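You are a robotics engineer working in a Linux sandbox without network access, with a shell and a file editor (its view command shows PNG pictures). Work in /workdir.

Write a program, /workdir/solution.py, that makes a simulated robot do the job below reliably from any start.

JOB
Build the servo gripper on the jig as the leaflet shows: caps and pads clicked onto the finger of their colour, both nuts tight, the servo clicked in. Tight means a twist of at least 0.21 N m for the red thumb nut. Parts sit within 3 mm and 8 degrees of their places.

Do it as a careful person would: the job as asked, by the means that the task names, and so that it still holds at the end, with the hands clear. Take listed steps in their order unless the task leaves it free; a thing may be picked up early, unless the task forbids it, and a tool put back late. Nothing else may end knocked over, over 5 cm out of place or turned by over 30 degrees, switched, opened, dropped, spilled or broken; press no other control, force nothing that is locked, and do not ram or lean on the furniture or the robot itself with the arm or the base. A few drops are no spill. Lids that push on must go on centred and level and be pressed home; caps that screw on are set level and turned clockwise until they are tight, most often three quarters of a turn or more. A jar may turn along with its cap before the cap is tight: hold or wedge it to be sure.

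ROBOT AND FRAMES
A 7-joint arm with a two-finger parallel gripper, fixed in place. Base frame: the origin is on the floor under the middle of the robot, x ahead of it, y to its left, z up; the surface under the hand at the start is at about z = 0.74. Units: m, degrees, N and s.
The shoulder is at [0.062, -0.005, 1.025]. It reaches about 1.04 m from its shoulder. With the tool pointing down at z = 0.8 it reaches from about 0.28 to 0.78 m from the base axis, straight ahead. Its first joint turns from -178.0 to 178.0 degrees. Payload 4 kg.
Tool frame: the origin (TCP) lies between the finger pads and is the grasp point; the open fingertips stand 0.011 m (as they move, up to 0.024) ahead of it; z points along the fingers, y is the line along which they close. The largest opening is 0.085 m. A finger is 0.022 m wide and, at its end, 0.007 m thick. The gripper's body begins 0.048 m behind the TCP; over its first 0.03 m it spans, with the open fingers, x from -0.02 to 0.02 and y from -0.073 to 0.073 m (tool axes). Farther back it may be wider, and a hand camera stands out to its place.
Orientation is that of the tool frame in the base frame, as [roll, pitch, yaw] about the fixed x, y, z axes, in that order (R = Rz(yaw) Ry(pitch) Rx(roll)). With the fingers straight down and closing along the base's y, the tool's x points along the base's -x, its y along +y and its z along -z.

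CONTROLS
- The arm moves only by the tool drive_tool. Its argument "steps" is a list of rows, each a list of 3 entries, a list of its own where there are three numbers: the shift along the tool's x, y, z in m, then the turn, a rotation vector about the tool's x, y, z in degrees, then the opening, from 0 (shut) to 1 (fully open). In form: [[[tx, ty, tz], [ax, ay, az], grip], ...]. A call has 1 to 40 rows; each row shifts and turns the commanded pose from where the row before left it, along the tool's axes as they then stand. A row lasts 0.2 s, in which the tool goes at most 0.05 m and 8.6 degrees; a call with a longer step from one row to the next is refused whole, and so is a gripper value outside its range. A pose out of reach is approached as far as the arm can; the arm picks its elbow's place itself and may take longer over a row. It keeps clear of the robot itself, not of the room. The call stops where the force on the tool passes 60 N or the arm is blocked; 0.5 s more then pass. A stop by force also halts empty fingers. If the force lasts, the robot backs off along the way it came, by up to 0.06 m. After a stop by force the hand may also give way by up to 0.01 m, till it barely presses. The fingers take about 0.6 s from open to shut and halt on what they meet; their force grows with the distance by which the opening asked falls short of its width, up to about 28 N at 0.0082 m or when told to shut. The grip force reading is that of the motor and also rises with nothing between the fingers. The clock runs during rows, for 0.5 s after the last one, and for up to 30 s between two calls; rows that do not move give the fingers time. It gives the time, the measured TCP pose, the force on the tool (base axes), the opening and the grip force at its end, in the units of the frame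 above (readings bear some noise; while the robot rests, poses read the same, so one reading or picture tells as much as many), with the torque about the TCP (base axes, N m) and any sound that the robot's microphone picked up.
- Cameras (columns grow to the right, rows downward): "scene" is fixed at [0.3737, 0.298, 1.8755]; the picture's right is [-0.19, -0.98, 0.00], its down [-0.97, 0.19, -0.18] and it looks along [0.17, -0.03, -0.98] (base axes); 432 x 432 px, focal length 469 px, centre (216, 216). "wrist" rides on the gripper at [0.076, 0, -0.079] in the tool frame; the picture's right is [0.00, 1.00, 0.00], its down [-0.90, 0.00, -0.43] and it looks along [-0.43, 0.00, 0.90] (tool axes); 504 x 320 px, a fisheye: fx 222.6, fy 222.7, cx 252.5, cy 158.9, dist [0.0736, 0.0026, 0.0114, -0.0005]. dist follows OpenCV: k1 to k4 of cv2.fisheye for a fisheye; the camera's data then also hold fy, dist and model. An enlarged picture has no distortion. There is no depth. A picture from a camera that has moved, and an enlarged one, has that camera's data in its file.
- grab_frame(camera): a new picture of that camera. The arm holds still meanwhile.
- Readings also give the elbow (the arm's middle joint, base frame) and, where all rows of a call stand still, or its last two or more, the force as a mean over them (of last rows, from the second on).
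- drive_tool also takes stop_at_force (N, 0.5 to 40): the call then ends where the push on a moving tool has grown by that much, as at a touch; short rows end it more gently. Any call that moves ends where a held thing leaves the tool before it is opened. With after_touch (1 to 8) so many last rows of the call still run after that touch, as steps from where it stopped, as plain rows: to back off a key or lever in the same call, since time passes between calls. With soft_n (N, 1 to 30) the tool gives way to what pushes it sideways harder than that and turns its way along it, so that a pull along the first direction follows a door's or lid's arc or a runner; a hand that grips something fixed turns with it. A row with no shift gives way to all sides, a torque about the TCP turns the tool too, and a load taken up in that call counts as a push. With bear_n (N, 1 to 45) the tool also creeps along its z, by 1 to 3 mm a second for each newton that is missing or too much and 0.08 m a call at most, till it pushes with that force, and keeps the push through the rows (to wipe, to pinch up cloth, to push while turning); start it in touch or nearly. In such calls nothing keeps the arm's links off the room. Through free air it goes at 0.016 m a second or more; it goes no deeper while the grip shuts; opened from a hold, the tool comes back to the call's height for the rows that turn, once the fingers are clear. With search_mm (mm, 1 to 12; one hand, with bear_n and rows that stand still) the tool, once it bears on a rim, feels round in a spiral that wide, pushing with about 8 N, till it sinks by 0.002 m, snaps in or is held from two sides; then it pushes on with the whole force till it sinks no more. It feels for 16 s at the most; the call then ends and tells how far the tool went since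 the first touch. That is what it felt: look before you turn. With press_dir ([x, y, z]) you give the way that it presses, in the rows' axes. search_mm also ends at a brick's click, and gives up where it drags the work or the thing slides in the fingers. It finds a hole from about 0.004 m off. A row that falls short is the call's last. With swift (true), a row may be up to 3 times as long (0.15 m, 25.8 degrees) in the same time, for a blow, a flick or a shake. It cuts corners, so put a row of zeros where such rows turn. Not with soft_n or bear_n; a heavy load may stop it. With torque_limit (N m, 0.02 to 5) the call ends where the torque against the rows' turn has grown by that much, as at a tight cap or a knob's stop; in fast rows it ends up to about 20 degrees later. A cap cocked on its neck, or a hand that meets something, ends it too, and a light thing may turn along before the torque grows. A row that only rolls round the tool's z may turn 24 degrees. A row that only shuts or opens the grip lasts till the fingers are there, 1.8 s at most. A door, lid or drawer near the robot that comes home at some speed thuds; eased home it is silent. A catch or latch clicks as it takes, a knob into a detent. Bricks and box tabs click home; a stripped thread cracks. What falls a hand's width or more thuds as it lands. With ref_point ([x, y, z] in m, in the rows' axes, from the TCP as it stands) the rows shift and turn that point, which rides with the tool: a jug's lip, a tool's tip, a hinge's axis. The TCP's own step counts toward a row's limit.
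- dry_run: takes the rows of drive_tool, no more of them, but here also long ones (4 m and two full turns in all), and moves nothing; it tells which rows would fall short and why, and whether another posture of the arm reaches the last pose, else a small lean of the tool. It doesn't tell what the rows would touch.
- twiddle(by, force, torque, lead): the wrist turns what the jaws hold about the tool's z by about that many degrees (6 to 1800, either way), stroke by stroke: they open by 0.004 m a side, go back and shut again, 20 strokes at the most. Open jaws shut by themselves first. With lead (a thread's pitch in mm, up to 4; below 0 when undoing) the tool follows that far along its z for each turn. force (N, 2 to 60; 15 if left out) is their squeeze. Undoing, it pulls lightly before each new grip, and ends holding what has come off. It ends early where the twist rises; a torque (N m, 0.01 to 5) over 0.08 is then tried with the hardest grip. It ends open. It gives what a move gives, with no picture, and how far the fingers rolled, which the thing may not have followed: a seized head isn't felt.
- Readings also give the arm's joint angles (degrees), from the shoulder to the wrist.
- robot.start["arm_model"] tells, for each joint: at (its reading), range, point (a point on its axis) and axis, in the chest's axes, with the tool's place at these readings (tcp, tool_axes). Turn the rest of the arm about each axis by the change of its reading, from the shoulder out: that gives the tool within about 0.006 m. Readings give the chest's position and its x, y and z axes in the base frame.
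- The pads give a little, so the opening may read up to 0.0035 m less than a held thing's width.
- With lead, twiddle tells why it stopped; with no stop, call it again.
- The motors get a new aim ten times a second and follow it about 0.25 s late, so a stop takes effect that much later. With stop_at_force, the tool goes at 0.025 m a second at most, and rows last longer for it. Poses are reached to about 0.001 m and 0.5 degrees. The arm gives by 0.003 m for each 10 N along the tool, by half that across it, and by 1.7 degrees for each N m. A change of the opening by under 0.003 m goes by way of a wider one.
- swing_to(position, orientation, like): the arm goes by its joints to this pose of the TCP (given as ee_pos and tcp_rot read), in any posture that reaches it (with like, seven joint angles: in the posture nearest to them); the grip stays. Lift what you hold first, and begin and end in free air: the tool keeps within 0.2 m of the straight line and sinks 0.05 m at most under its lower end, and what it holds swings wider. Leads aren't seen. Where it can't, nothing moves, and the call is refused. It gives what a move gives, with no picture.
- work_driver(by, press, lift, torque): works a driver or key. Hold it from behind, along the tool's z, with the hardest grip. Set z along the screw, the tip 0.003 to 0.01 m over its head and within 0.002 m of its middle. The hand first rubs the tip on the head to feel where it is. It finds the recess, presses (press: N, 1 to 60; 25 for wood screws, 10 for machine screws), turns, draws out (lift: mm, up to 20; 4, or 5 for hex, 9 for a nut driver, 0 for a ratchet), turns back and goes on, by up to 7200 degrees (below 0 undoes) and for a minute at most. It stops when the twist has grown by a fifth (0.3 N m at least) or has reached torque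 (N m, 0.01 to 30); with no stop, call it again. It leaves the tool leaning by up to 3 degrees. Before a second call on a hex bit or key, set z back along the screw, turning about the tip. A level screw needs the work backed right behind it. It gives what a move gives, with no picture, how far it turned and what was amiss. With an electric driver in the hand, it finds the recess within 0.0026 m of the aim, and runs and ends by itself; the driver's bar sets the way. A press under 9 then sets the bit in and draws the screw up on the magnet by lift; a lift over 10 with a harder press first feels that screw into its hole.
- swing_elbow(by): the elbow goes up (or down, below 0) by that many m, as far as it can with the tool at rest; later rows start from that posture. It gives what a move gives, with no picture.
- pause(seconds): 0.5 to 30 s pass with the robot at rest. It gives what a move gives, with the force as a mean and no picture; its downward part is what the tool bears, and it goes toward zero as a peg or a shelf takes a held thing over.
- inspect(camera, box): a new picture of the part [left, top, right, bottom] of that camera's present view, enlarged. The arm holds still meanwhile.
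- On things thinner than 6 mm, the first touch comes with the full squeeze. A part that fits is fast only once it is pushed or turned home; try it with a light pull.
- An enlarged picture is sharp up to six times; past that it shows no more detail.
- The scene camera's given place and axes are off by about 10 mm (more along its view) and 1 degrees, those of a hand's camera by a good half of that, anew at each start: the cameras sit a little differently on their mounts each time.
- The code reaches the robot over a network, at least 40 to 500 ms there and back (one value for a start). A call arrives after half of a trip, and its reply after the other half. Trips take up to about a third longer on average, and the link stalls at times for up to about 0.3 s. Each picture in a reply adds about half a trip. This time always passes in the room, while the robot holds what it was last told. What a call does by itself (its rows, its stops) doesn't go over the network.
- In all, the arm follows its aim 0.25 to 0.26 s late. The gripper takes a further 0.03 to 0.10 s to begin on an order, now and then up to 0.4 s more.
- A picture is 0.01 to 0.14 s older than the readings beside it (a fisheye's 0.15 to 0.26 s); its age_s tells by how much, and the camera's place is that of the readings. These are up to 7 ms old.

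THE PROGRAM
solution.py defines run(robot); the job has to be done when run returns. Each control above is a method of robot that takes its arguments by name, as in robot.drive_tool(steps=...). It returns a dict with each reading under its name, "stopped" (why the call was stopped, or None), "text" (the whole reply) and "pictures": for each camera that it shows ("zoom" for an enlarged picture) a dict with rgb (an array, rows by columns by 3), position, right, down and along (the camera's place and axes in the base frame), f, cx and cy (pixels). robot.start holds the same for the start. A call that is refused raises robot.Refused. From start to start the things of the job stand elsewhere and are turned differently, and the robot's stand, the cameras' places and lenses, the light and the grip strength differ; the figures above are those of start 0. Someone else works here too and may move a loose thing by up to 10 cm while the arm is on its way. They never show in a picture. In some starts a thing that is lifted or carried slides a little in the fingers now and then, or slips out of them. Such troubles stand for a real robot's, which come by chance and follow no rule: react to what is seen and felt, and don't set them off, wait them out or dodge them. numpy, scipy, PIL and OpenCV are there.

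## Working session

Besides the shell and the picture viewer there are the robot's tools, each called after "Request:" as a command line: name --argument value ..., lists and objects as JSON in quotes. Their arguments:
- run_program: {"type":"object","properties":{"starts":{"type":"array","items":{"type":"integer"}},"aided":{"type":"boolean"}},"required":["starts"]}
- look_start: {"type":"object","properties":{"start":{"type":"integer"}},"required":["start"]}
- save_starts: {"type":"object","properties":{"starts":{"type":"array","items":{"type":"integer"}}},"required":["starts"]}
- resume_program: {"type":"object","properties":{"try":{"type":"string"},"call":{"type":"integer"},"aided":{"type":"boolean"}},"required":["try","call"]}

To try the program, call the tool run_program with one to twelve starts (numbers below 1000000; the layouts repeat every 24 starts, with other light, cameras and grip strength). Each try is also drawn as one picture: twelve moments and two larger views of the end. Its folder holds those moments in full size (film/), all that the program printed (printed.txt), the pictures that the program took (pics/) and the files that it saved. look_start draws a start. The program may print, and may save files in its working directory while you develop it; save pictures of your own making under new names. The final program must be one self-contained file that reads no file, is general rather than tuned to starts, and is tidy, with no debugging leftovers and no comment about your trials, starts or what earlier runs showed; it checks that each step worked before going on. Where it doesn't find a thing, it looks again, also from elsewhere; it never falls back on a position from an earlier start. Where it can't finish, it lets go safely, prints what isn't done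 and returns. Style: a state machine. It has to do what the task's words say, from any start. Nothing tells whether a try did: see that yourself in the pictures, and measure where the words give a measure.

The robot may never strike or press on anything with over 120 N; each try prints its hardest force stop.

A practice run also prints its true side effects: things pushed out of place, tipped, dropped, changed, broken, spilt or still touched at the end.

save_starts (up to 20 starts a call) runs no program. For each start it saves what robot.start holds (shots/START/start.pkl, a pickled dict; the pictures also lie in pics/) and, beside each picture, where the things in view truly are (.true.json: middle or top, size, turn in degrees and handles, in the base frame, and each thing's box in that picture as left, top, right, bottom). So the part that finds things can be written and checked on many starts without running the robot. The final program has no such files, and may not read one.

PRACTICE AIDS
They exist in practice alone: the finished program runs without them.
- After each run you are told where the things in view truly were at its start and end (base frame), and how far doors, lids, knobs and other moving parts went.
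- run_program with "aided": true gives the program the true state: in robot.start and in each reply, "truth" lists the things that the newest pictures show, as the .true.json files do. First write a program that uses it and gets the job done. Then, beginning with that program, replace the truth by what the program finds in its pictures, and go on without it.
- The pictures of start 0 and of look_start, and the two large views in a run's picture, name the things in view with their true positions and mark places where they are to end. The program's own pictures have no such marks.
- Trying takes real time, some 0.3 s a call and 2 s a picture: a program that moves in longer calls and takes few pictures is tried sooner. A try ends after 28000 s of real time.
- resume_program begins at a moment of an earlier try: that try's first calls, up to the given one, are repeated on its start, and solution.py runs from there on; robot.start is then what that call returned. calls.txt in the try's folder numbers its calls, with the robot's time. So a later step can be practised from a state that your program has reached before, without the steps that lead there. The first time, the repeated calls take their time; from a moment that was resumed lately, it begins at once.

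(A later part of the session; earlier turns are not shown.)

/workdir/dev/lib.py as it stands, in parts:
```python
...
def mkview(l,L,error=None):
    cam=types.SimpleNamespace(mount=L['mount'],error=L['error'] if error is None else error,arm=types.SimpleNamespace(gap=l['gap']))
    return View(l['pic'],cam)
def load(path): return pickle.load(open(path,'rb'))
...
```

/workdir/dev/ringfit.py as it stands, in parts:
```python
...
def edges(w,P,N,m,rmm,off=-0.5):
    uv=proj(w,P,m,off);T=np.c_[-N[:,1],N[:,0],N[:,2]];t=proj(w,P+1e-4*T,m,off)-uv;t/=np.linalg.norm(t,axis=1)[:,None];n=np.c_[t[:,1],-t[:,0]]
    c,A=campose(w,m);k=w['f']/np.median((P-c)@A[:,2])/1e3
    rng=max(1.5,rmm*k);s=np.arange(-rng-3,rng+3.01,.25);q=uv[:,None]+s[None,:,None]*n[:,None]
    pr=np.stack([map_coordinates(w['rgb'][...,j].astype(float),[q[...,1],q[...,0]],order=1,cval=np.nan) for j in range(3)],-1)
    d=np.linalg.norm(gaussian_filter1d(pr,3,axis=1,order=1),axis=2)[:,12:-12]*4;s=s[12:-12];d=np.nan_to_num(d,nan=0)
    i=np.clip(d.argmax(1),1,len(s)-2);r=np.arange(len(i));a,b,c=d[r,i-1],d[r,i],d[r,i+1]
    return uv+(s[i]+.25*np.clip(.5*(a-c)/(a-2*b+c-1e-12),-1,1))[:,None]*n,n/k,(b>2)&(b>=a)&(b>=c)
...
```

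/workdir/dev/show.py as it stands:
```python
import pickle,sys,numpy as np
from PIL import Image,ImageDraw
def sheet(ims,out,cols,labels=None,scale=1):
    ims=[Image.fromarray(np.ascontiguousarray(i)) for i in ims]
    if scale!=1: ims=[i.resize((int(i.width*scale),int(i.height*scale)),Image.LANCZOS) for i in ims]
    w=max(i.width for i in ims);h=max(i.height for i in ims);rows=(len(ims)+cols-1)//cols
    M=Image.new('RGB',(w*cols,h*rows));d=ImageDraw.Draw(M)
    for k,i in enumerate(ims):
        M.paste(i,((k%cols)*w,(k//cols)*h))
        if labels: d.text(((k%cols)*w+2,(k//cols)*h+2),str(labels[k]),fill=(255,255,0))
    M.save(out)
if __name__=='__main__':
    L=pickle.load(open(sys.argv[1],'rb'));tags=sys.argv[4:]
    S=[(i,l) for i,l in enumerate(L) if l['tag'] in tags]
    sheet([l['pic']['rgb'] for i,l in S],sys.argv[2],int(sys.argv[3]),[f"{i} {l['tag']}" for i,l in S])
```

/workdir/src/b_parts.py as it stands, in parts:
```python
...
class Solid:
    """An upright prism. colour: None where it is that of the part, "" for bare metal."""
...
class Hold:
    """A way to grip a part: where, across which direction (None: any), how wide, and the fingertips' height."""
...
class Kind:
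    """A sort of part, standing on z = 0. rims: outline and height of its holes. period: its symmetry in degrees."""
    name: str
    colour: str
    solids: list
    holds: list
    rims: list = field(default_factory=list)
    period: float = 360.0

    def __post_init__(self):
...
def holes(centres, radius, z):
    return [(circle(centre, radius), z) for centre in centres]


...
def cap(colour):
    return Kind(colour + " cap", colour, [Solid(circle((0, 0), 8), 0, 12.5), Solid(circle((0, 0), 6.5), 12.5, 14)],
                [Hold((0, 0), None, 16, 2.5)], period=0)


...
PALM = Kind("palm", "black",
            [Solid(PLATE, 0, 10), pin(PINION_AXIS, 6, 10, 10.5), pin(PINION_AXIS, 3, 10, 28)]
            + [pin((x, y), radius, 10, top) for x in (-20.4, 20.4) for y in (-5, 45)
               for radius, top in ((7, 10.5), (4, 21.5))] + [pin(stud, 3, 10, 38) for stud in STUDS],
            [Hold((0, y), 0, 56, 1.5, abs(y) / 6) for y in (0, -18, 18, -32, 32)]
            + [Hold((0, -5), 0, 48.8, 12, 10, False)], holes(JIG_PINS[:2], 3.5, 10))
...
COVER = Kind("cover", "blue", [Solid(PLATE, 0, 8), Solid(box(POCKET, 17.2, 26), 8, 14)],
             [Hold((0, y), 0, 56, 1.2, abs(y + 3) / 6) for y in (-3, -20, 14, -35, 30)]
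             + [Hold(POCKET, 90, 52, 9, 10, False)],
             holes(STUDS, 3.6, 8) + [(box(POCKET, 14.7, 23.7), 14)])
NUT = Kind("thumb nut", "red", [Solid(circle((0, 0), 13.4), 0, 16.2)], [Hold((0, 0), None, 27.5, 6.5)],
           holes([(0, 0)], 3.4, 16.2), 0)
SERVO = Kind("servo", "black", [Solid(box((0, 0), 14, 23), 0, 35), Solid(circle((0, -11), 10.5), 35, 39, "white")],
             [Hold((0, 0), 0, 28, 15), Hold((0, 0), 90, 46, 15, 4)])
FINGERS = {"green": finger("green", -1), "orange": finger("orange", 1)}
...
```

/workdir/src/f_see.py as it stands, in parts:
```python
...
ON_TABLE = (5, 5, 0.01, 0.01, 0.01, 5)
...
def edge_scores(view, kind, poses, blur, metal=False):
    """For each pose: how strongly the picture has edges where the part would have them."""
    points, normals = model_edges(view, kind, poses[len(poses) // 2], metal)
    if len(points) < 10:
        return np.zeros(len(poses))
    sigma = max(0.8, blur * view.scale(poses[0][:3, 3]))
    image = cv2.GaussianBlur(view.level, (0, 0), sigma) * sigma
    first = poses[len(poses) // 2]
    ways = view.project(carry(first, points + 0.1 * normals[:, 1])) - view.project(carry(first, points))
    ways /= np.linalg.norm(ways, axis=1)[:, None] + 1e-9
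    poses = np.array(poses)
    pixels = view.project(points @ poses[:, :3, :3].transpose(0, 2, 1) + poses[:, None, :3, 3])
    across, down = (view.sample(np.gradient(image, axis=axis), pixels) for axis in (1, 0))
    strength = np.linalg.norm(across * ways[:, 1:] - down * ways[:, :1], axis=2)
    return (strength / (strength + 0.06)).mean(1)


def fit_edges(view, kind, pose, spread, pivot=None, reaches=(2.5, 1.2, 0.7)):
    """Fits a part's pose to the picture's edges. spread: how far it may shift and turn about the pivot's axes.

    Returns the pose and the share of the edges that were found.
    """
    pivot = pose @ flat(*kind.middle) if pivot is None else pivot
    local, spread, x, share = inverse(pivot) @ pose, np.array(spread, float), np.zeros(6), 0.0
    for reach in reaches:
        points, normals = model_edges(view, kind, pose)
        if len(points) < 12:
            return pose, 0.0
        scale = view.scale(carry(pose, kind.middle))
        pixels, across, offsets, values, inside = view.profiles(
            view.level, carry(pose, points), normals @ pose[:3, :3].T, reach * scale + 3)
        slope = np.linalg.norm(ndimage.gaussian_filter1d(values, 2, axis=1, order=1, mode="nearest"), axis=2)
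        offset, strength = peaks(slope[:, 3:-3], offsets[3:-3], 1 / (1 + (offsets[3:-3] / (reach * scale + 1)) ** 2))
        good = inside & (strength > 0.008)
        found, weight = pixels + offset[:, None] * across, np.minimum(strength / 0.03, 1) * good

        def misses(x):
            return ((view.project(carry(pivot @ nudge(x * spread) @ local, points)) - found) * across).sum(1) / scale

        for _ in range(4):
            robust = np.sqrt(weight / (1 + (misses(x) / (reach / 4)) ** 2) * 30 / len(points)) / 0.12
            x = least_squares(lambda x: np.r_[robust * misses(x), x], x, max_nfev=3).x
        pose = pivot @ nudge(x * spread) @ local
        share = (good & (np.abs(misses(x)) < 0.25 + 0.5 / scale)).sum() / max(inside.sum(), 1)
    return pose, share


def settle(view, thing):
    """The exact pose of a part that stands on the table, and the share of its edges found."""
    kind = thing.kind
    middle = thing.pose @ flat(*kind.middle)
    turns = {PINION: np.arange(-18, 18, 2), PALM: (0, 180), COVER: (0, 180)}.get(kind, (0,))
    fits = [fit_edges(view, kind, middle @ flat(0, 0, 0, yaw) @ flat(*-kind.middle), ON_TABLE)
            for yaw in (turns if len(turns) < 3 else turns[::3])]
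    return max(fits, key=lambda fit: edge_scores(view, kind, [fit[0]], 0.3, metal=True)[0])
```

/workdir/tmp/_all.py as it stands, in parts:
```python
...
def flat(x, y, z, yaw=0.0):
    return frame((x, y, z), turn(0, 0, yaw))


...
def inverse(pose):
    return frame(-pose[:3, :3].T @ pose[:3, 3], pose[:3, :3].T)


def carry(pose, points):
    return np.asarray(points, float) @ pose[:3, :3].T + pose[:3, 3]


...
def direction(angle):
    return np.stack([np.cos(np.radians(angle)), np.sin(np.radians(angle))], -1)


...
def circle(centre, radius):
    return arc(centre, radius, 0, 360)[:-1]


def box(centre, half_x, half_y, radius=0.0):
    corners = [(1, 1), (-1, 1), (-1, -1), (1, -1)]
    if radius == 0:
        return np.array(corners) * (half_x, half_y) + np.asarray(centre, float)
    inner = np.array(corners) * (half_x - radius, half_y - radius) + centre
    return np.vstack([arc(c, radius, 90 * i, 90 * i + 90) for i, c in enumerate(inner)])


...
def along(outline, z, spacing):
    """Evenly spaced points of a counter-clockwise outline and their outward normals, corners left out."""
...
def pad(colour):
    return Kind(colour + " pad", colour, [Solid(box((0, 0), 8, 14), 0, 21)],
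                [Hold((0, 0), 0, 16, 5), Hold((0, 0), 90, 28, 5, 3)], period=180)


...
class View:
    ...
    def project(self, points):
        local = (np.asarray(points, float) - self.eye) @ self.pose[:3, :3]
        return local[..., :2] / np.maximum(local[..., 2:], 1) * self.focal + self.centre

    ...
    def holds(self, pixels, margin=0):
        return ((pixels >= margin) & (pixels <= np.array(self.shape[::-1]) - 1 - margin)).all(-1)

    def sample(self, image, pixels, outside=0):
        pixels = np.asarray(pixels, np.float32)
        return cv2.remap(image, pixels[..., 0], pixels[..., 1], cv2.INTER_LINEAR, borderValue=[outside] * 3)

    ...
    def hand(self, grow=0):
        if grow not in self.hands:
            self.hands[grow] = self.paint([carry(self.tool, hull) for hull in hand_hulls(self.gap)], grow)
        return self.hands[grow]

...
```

View /workdir/tmp/a.png

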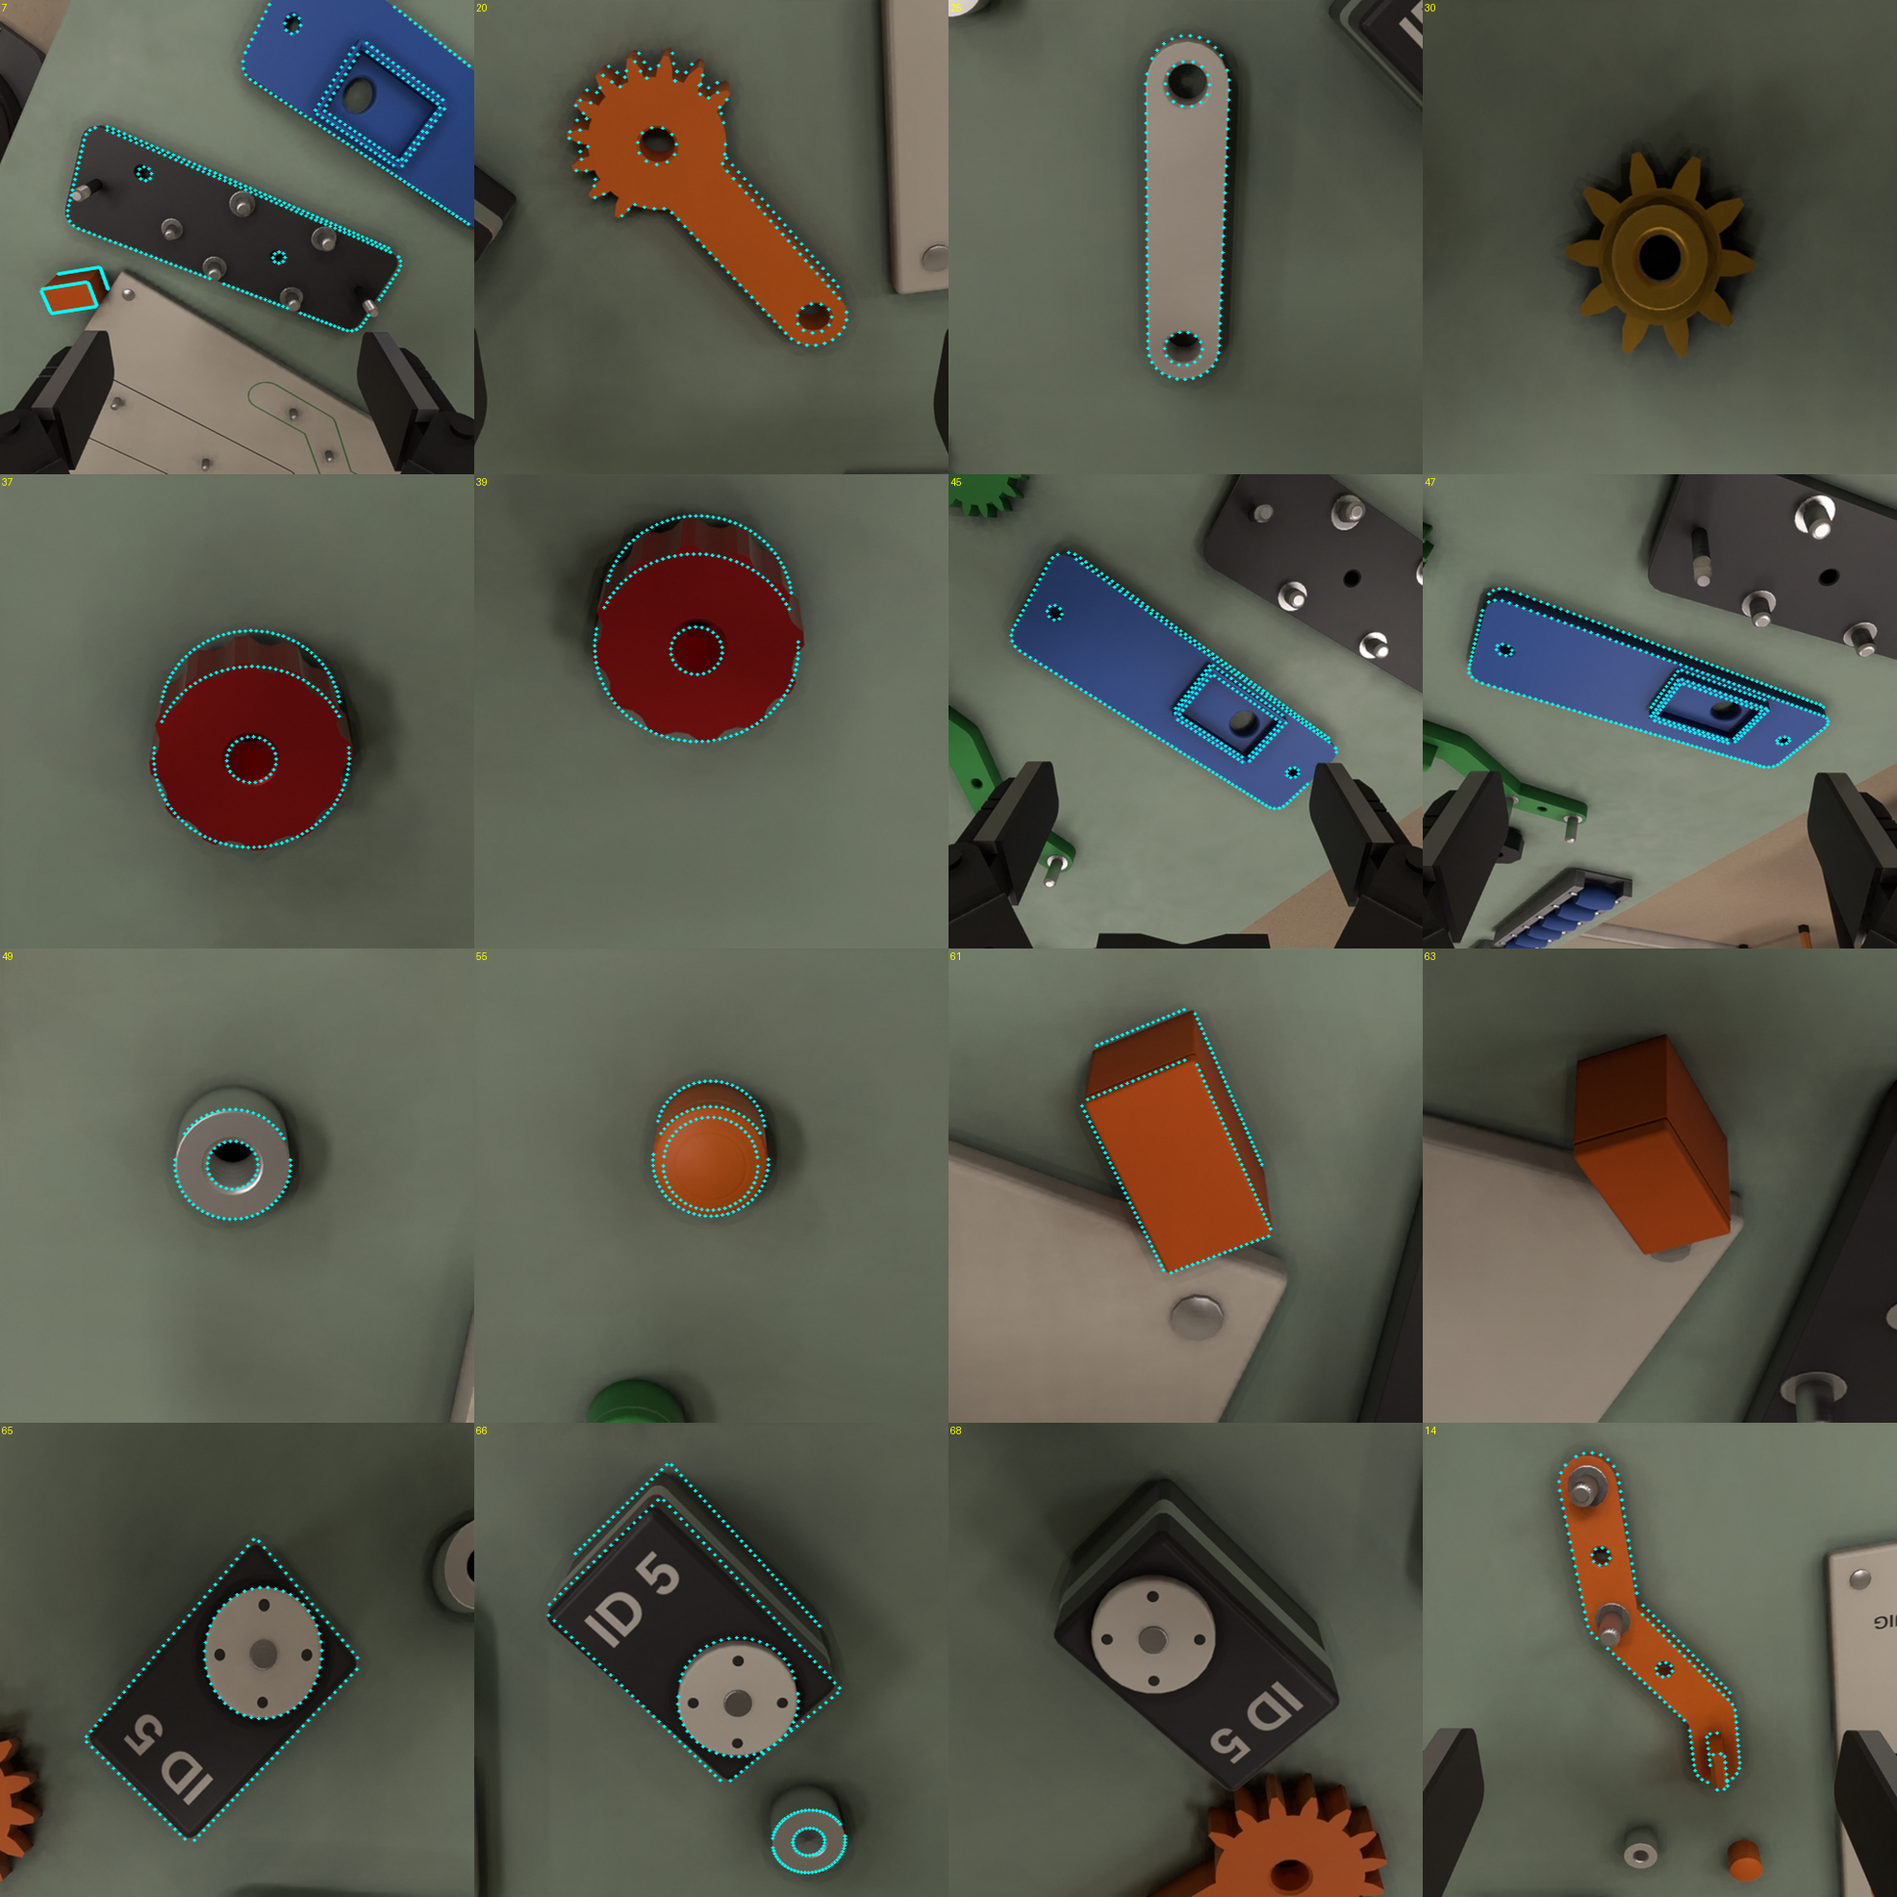

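```bash
cd /workdir && cat > tmp/c5.py <<'E'
exec(open('/workdir/dev/lib.py').read())
L=load('runs/007_start0/log.pkl');G=load('runs/004_start0/log.pkl')
def V(i): G[i]['gap']=85;return mkview(G[i],L)
ims=[]
# nut polar unwrap at the top face
for i in (36,37):
    v=V(i);c=np.array([551.65,-147.15]);a=np.arange(0,180,0.2);r=np.arange(15.5,11,-0.04)
    P=np.dstack([c[0]+r[:,None]*np.cos(np.radians(a+ (0 if i==36 else 180))),c[1]+r[:,None]*np.sin(np.radians(a+(0 if i==36 else 180))),np.full((len(r),len(a)),756.2)])
    im=np.clip(v.sample(v.rgb,v.project(P))*2,0,255).astype(np.uint8)
    for k in (12,13,14,15): im[int((15.5-k)/0.04),::6]=255
    im[:8,::50]=255
    ims.append(im)
# servo sides
for i in (68,66,70):
    v=V(i);P0=flat(712.25,-58.9,740,40.2);eye=carry(inverse(P0),v.eye);print(eye)
    row=[]
    for ax in (0,1):
        sgn=np.sign(eye[ax]);t=np.arange(-26,26,0.125);z=np.arange(42,-3,-0.125)
        P=np.zeros((len(z),len(t),3));P[...,ax]=sgn*(14,23)[ax];P[...,1-ax]=t;P[...,2]=z[:,None]
        im=np.clip(v.sample(v.rgb,v.project(carry(P0,P)))*3,0,255).astype(np.uint8)
        for k in range(0,41,5): im[int((42-k)/0.125),::8]=(255,255,0)
        row.append(im)
    ims.append(np.hstack(row))
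W=max(i.shape[1] for i in ims)
cv2.imwrite('tmp/a.png',np.vstack([np.pad(i,((0,4),(0,W-i.shape[1]),(0,0))) for i in ims])[...,::-1])
E
python3 tmp/c5.py
```

```text
[-52.29144329 -55.16138037 187.72756976]
[ 43.04037645  38.27200435 193.7254799 ]
[-132.01609291  -94.51091126  161.18182513]
```

View /workdir/tmp/a.png

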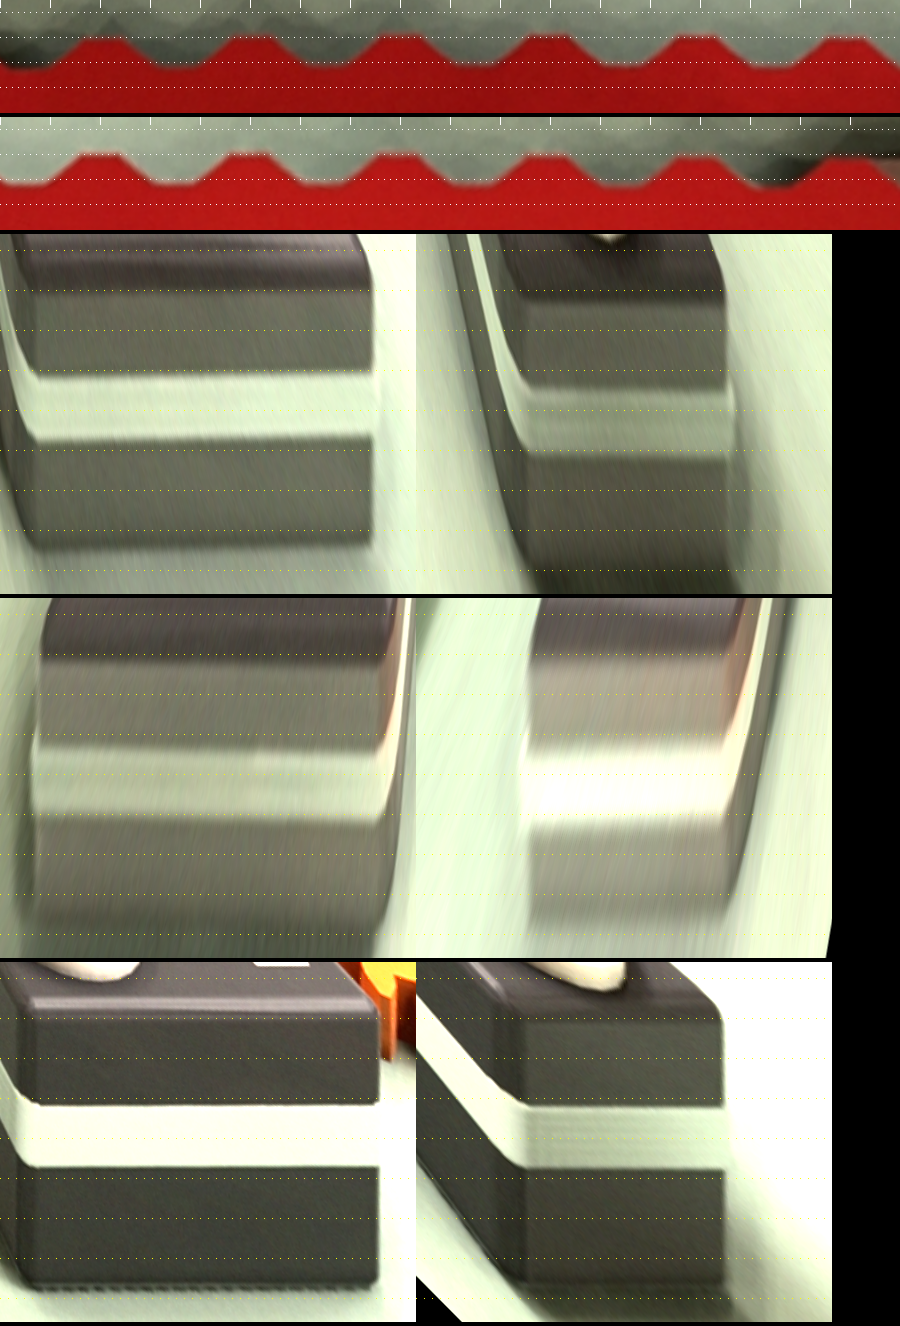

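```bash
cd /workdir && python3 - <<'E'
s=open('src/b_parts.py').read()
s=s.replace('''NUT = Kind("thumb nut", "red", [Solid(circle((0, 0), 13.4), 0, 16.2)], [Hold((0, 0), None, 27.5, 6.5)],
           holes([(0, 0)], 3.4, 16.2), 0)''','''FLUTES = np.tile([14, 14, 12.75, 12.75], 12)[:, None] * direction(7.5 * np.arange(48) - 3.75)
NUT = Kind("thumb nut", "red", [Solid(FLUTES, 0, 16)], [Hold((0, 0), None, 27.5, 6.5)], holes([(0, 0)], 3.4, 16), 30)''')
s=s.replace('''SERVO = Kind("servo", "black", [Solid(box((0, 0), 14, 23), 0, 35), Solid(circle((0, -11), 10.5), 35, 39, "white")],
             [Hold((0, 0), 0, 28, 15), Hold((0, 0), 90, 46, 15, 4)])''','''SERVO = Kind("servo", "black", [Solid(box((0, 0), 14, 23, 2), 1, 35), Solid(circle((0, -11), 10.5), 35, 39, "white")],
             [Hold((0, 0), 0, 28, 15), Hold((0, 0), 90, 46, 15, 4)],
             [(box((0, 0), 14.15, 23.15, 2), z) for z in (15.5, 23.5)])''')
s=s.replace("rims: outline and height of its holes.","rims: outline and height of further edges.")
s=s.replace('''[Solid(circle((0, 0), 8), 0, 12.5), Solid(circle((0, 0), 6.5), 12.5, 14)],
                [Hold((0, 0), None, 16, 2.5)], period=0)''','''[Solid(circle((0, 0), 8), 0, 12.6)], [Hold((0, 0), None, 16, 2.5)], period=0)''')
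open('src/b_parts.py','w').write(s)
s=open('src/f_see.py').read()
i=s.index("def settle")
s=s[:i]+'''def best_of(view, kind, pivot, pose, steps, blur):
    """The pose, among those that the steps about the pivot lead to, that the picture's edges favour."""
    moves = np.tile(np.eye(4), (len(steps), 1, 1))
    moves[:, :3, 3], moves[:, :3, :3] = steps[:, :3], Rotation.from_rotvec(steps[:, 3:], degrees=True).as_matrix()
    poses = pivot @ moves @ (inverse(pivot) @ pose)
    return poses[np.argmax(edge_scores(view, kind, poses, blur))]


def lattice(*ranges):
    return np.stack(np.meshgrid(*ranges, indexing="ij"), -1).reshape(-1, len(ranges)).astype(float)


def locate(view, kind, pose, reach=3.0):
    """The exact pose of a level part that is near the given one, and the share of its edges found."""
    shifts = np.linspace(-reach, reach, 2 * int(reach / 0.6) + 1)
    swing = kind.period / 2 if kind.period < 90 else min(12, 50 * reach / kind.radius)
    yaws = np.linspace(-swing, swing, 2 * int(swing * kind.radius / 40) + 1)
    pose = best_of(view, kind, pose @ flat(*kind.middle), pose, lattice(shifts, shifts, 0, 0, 0, yaws), 0.4)
    return fit_edges(view, kind, pose, ON_TABLE)


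def settle(view, thing):
    """Measures a part on the table; a plate may lie either way round."""
    fits = [locate(view, thing.kind, thing.pose @ flat(0, 0, 0, yaw))
            for yaw in ((0, 180) if thing.kind in (PALM, COVER) else (0,))]
    return max(fits, key=lambda fit: edge_scores(view, thing.kind, fit[0][None], 0.3, metal=True)[0])
'''
s=s.replace("reaches=(2.5, 1.2, 0.7)","reaches=(1.0, 0.6)").replace("    poses = np.array(poses)\n","")
open('src/f_see.py','w').write(s)
E
python3 tmp/c4.py palm ogear link pinion nut cover spacer cap pad servo | cut -c1-150
```

```text
6 | palm | 1.8 | 1.6+0.5s | palm 0.85/0.82 [523.83 331.48] -77.3 d0.6 | orange pad 0.93/0.74 [463.84 250.47] -44.2 d0.5
7 | palm | 1.8 | 1.7+1.1s | palm 0.93/0.90 [524.05 331.42] -77.3 d3.5 | orange pad 0.93/0.81 [464.07 250.29] -44.5 d0.6 | cover 0.70/0.70 [564.52 437.
8 | palm | 1.8 | 1.0+0.4s | palm 0.91/0.88 [524.05 331.11] -77.3 d1.2
9 | palm | 1.8 | 1.4+0.5s | palm 0.77/0.91 [523.67 331.26] -77.4 d2.9 | orange pad 0.92/0.59 [464.04 250.29] -44.6 d1.4
10 | palm | 1.8 | 1.1+0.9s | palm 0.94/0.83 [523.75 331.81] -77.4 d1.8 | cover 0.93/0.77 [564.09 437.24] -84.5 d1.6 | orange pad 0.76/0.85 [464.01 250
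11 | palm | 1.8 | 1.7+0.8s | palm 0.87/0.89 [523.78 331.27] -77.0 d1.7 | cover 0.79/0.77 [565.07 436.78] -84.3 d2.9
18 | ogear | 3.8 | 0.8+0.2s | orange gear arm 0.89/0.83 [718.74  17.57] 6.8 d1.1
19 | ogear | 3.8 | 1.0+0.2s | orange gear arm 0.90/0.90 [718.6   17.55] 6.8 d1.7
20 | ogear | 3.8 | 0.7+0.2s | orange gear arm 0.92/0.88 [718.58  17.39] 6.8 d0.6
21 | ogear | 3.8 | 0.6+0.1s | orange gear arm 0.90/0.95 [718.62  17.5 ] 6.9 d0.8
22 | ogear | 3.8 | 0.9+0.2s | orange gear arm 0.95/0.92 [718.82  17.44] 6.8 d0.6
23 | ogear | 3.8 | 1.0+0.2s | orange gear arm 0.89/0.88 [718.66  17.31] 6.9 d0.9
24 | link | 4.3 | 0.3+0.2s | link 0.86/0.82 [650.11 -91.72] 80.8 d0.2
25 | link | 4.2 | 0.3+0.1s | link 0.84/0.76 [649.98 -92.19] 80.8 d1.0
26 | link | 4.3 | 0.2+0.2s | link 0.87/0.88 [649.92 -92.03] 80.8 d0.6
27 | link | 4.3 | 0.3+0.3s | link 0.84/0.85 [650.29 -91.86] 80.8 d1.2
28 | link | 4.2 | 0.3+0.3s | link 0.91/0.80 [649.61 -92.11] 80.8 d0.8 | spacer 0.72/0.93 [ 731.64 -113.34] -0.0 d0.6
29 | link | 4.2 | 0.7+0.3s | link 0.80/0.89 [649.93 -92.74] 80.8 d0.8 | orange cap 0.90/0.73 [627.31  15.46] 0.0 d0.9
30 | pinion | 6.7 | 0.1+0.0s
31 | pinion | 7.0 | 0.1+0.3s | pinion 0.71/0.93 [ 534.78 -205.14] 13.3 d1.7
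32 | pinion | 7.0 | 0.1+0.2s | pinion 0.73/0.91 [ 534.91 -205.25] 13.4 d2.1
33 | pinion | 7.0 | 0.1+0.2s | pinion 0.72/0.91 [ 534.91 -205.38] 13.5 d0.6
34 | pinion | 5.8 | 0.1+0.2s | pinion 0.82/0.89 [ 534.88 -205.38] 13.5 d0.3
35 | pinion | 6.1 | 0.1+0.3s | pinion 0.81/0.95 [ 534.8  -205.39] 13.5 d1.0
36 | nut | 6.9 | 0.1+0.2s | thumb nut 0.86/0.95 [ 551.64 -147.02] -10.2 d0.3
37 | nut | 7.2 | 0.1+0.1s | thumb nut 0.88/0.80 [ 551.57 -147.28] -10.4 d1.2
38 | nut | 7.2 | 0.1+0.2s | thumb nut 0.88/0.79 [ 551.67 -147.17] -10.2 d1.3
39 | nut | 7.2 | 0.1+0.2s | thumb nut 0.89/0.78 [ 551.87 -147.12] -10.2 d1.2
40 | nut | 6.0 | 0.1+0.1s | thumb nut 0.88/0.73 [ 551.66 -147.33] -10.1 d2.0
41 | nut | 6.0 | 0.1+0.1s | thumb nut 0.88/0.69 [ 551.68 -147.25] -10.1 d1.7
42 | cover | 1.9 | 0.8+0.5s | cover 0.95/0.83 [564.55 437.01] -84.6 d1.5 | palm 0.92/0.86 [525.17 331.78] -77.2 d1.5
43 | cover | 1.8 | 1.8+0.4s | cover 0.95/0.78 [564.92 437.19] -84.6 d1.5
44 | cover | 1.8 | 1.3+0.7s | cover 0.93/0.76 [564.76 437.21] -84.5 d1.2 | palm 0.68/0.83 [523.82 331.49] -77.3 d2.8
45 | cover | 1.8 | 1.3+0.5s | cover 0.94/0.79 [566.13 436.93] -84.6 d1.6
46 | cover | 1.9 | 2.4+0.7s | cover 0.95/0.82 [564.61 436.87] -84.6 d0.8 | green finger 0.72/0.98 [611.36 562.  ] -93.6 d2.6 | green gear arm 0.72/0.9
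47 | cover | 1.9 | 2.2+0.5s | cover 0.94/0.74 [565.97 436.61] -84.4 d2.1
48 | spacer | 6.8 | 0.1+0.1s | spacer 0.81/0.73 [609.92 -30.79] 0.0 d0.1
49 | spacer | 7.1 | 0.1+0.1s | spacer 0.82/0.95 [610.08 -31.02] -0.0 d0.2
50 | spacer | 7.1 | 0.1+0.1s | spacer 0.90/0.94 [609.73 -31.02] -0.0 d0.2
51 | spacer | 7.1 | 0.2+0.2s | spacer 0.90/0.88 [609.97 -31.3 ] -0.0 d0.1
52 | spacer | 6.0 | 0.3+0.1s | spacer 0.91/0.90 [610.01 -31.16] -0.0 d0.9
53 | spacer | 6.0 | 0.3+0.2s | orange cap 0.91/0.78 [627.53  17.08] 0.0 d0.5 | spacer 0.84/0.98 [609.96 -31.24] -0.0 d0.8
54 | cap | 6.8 | 0.2+0.1s | orange cap 0.96/1.00 [ 451.05 -104.43] 0.0 d0.2
55 | cap | 7.1 | 0.2+0.1s | orange cap 0.90/1.00 [ 451.12 -104.04] -0.0 d0.4
56 | cap | 7.1 | 0.2+0.1s | orange cap 0.91/0.93 [ 450.96 -104.27] 0.0 d0.3
57 | cap | 7.1 | 0.2+0.1s | orange cap 0.92/0.88 [ 450.86 -104.91] 0.0 d0.5
58 | cap | 5.9 | 0.6+0.1s | orange cap 0.90/0.80 [ 450.92 -104.92] -0.0 d0.4
59 | pad | 6.7 | 0.2+0.2s | orange pad 0.91/0.98 [463.42 250.6 ] -44.9 d0.4
60 | pad | 7.0 | 0.3+0.2s | orange pad 0.90/0.73 [463.68 250.54] -45.9 d1.0
61 | pad | 7.0 | 0.3+0.2s | orange pad 0.87/0.70 [463.77 250.36] -44.8 d0.3
62 | pad | 7.0 | 0.6+0.2s | orange pad 0.94/0.56 [464.   249.93] -44.9 d0.2
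63 | pad | 5.8 | 0.3+0.0s
64 | pad | 5.8 | 0.6+0.2s | orange pad 0.95/0.76 [463.85 250.16] -44.3 d0.2
65 | servo | 4.8 | 0.4+0.2s | servo 1.03/0.57 [712.36 -58.49] 39.6 d0.6
66 | servo | 5.0 | 0.4+0.5s | servo 0.95/0.73 [712.25 -58.92] 40.0 d1.6 | spacer 0.91/0.99 [ 732.13 -112.77] 0.0 d0.3
67 | servo | 5.0 | 0.4+0.3s | servo 0.89/0.70 [712.7  -59.01] 39.9 d0.7
68 | servo | 5.0 | 0.5+0.0s
69 | servo | 4.8 | 0.5+0.3s | servo 0.98/0.68 [713.25 -59.3 ] 40.0 d0.9
70 | servo | 4.9 | 1.5+0.2s | orange gear arm 0.81/0.79 [718.3   17.27] 6.9 d0.9
```

```bash
cd /workdir && cat > tmp/c6.py <<'E'
exec(open('/workdir/dev/lib.py').read())
L=load('runs/007_start0/log.pkl');G=load('runs/004_start0/log.pkl')
def V(i): G[i]['gap']=85;return mkview(G[i],L)
rows=[]
for P0,kind,idx,z in ((flat(564.7,437.0,740,-84.55),COVER,(42,43,44,45,46,47),14),(flat(564.7,437.0,740,-84.55),COVER,(42,43,44,45,46,47),8),(flat(523.85,331.4,740,-77.25),PALM,(6,7,8,9,10,11),10)):
    acc=0;n=0
    for i in idx:
        v=V(i);x=np.arange(-34,34,0.1);y=np.arange(-99,99,0.1)
        P=np.dstack([*np.meshgrid(y,x)[::-1],np.full((len(x),len(y)),z)]);px=v.project(carry(P0,P))
        w=(v.holds(px)&(v.sample(v.hand(4).astype(np.float32),px)<0.5))[...,None]
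        acc=acc+v.sample(v.rgb,px)*w;n=n+w
    im=np.clip(acc/np.maximum(n,1)*2,0,255).astype(np.uint8)
    for o,zz in [(s.outline,s.high) for s in kind.solids]+kind.rims:
        if abs(zz-z)<1:
            for p in along(o,0,1.5)[0]: cv2.circle(im,(int(round((p[1]+99)*10)),int(round((p[0]+34)*10))),1,(255,255,0),-1)
    rows.append(im)
cv2.imwrite('tmp/a.png',np.vstack(rows)[...,::-1])
E
python3 tmp/c6.py
```

```text
(no output)
```

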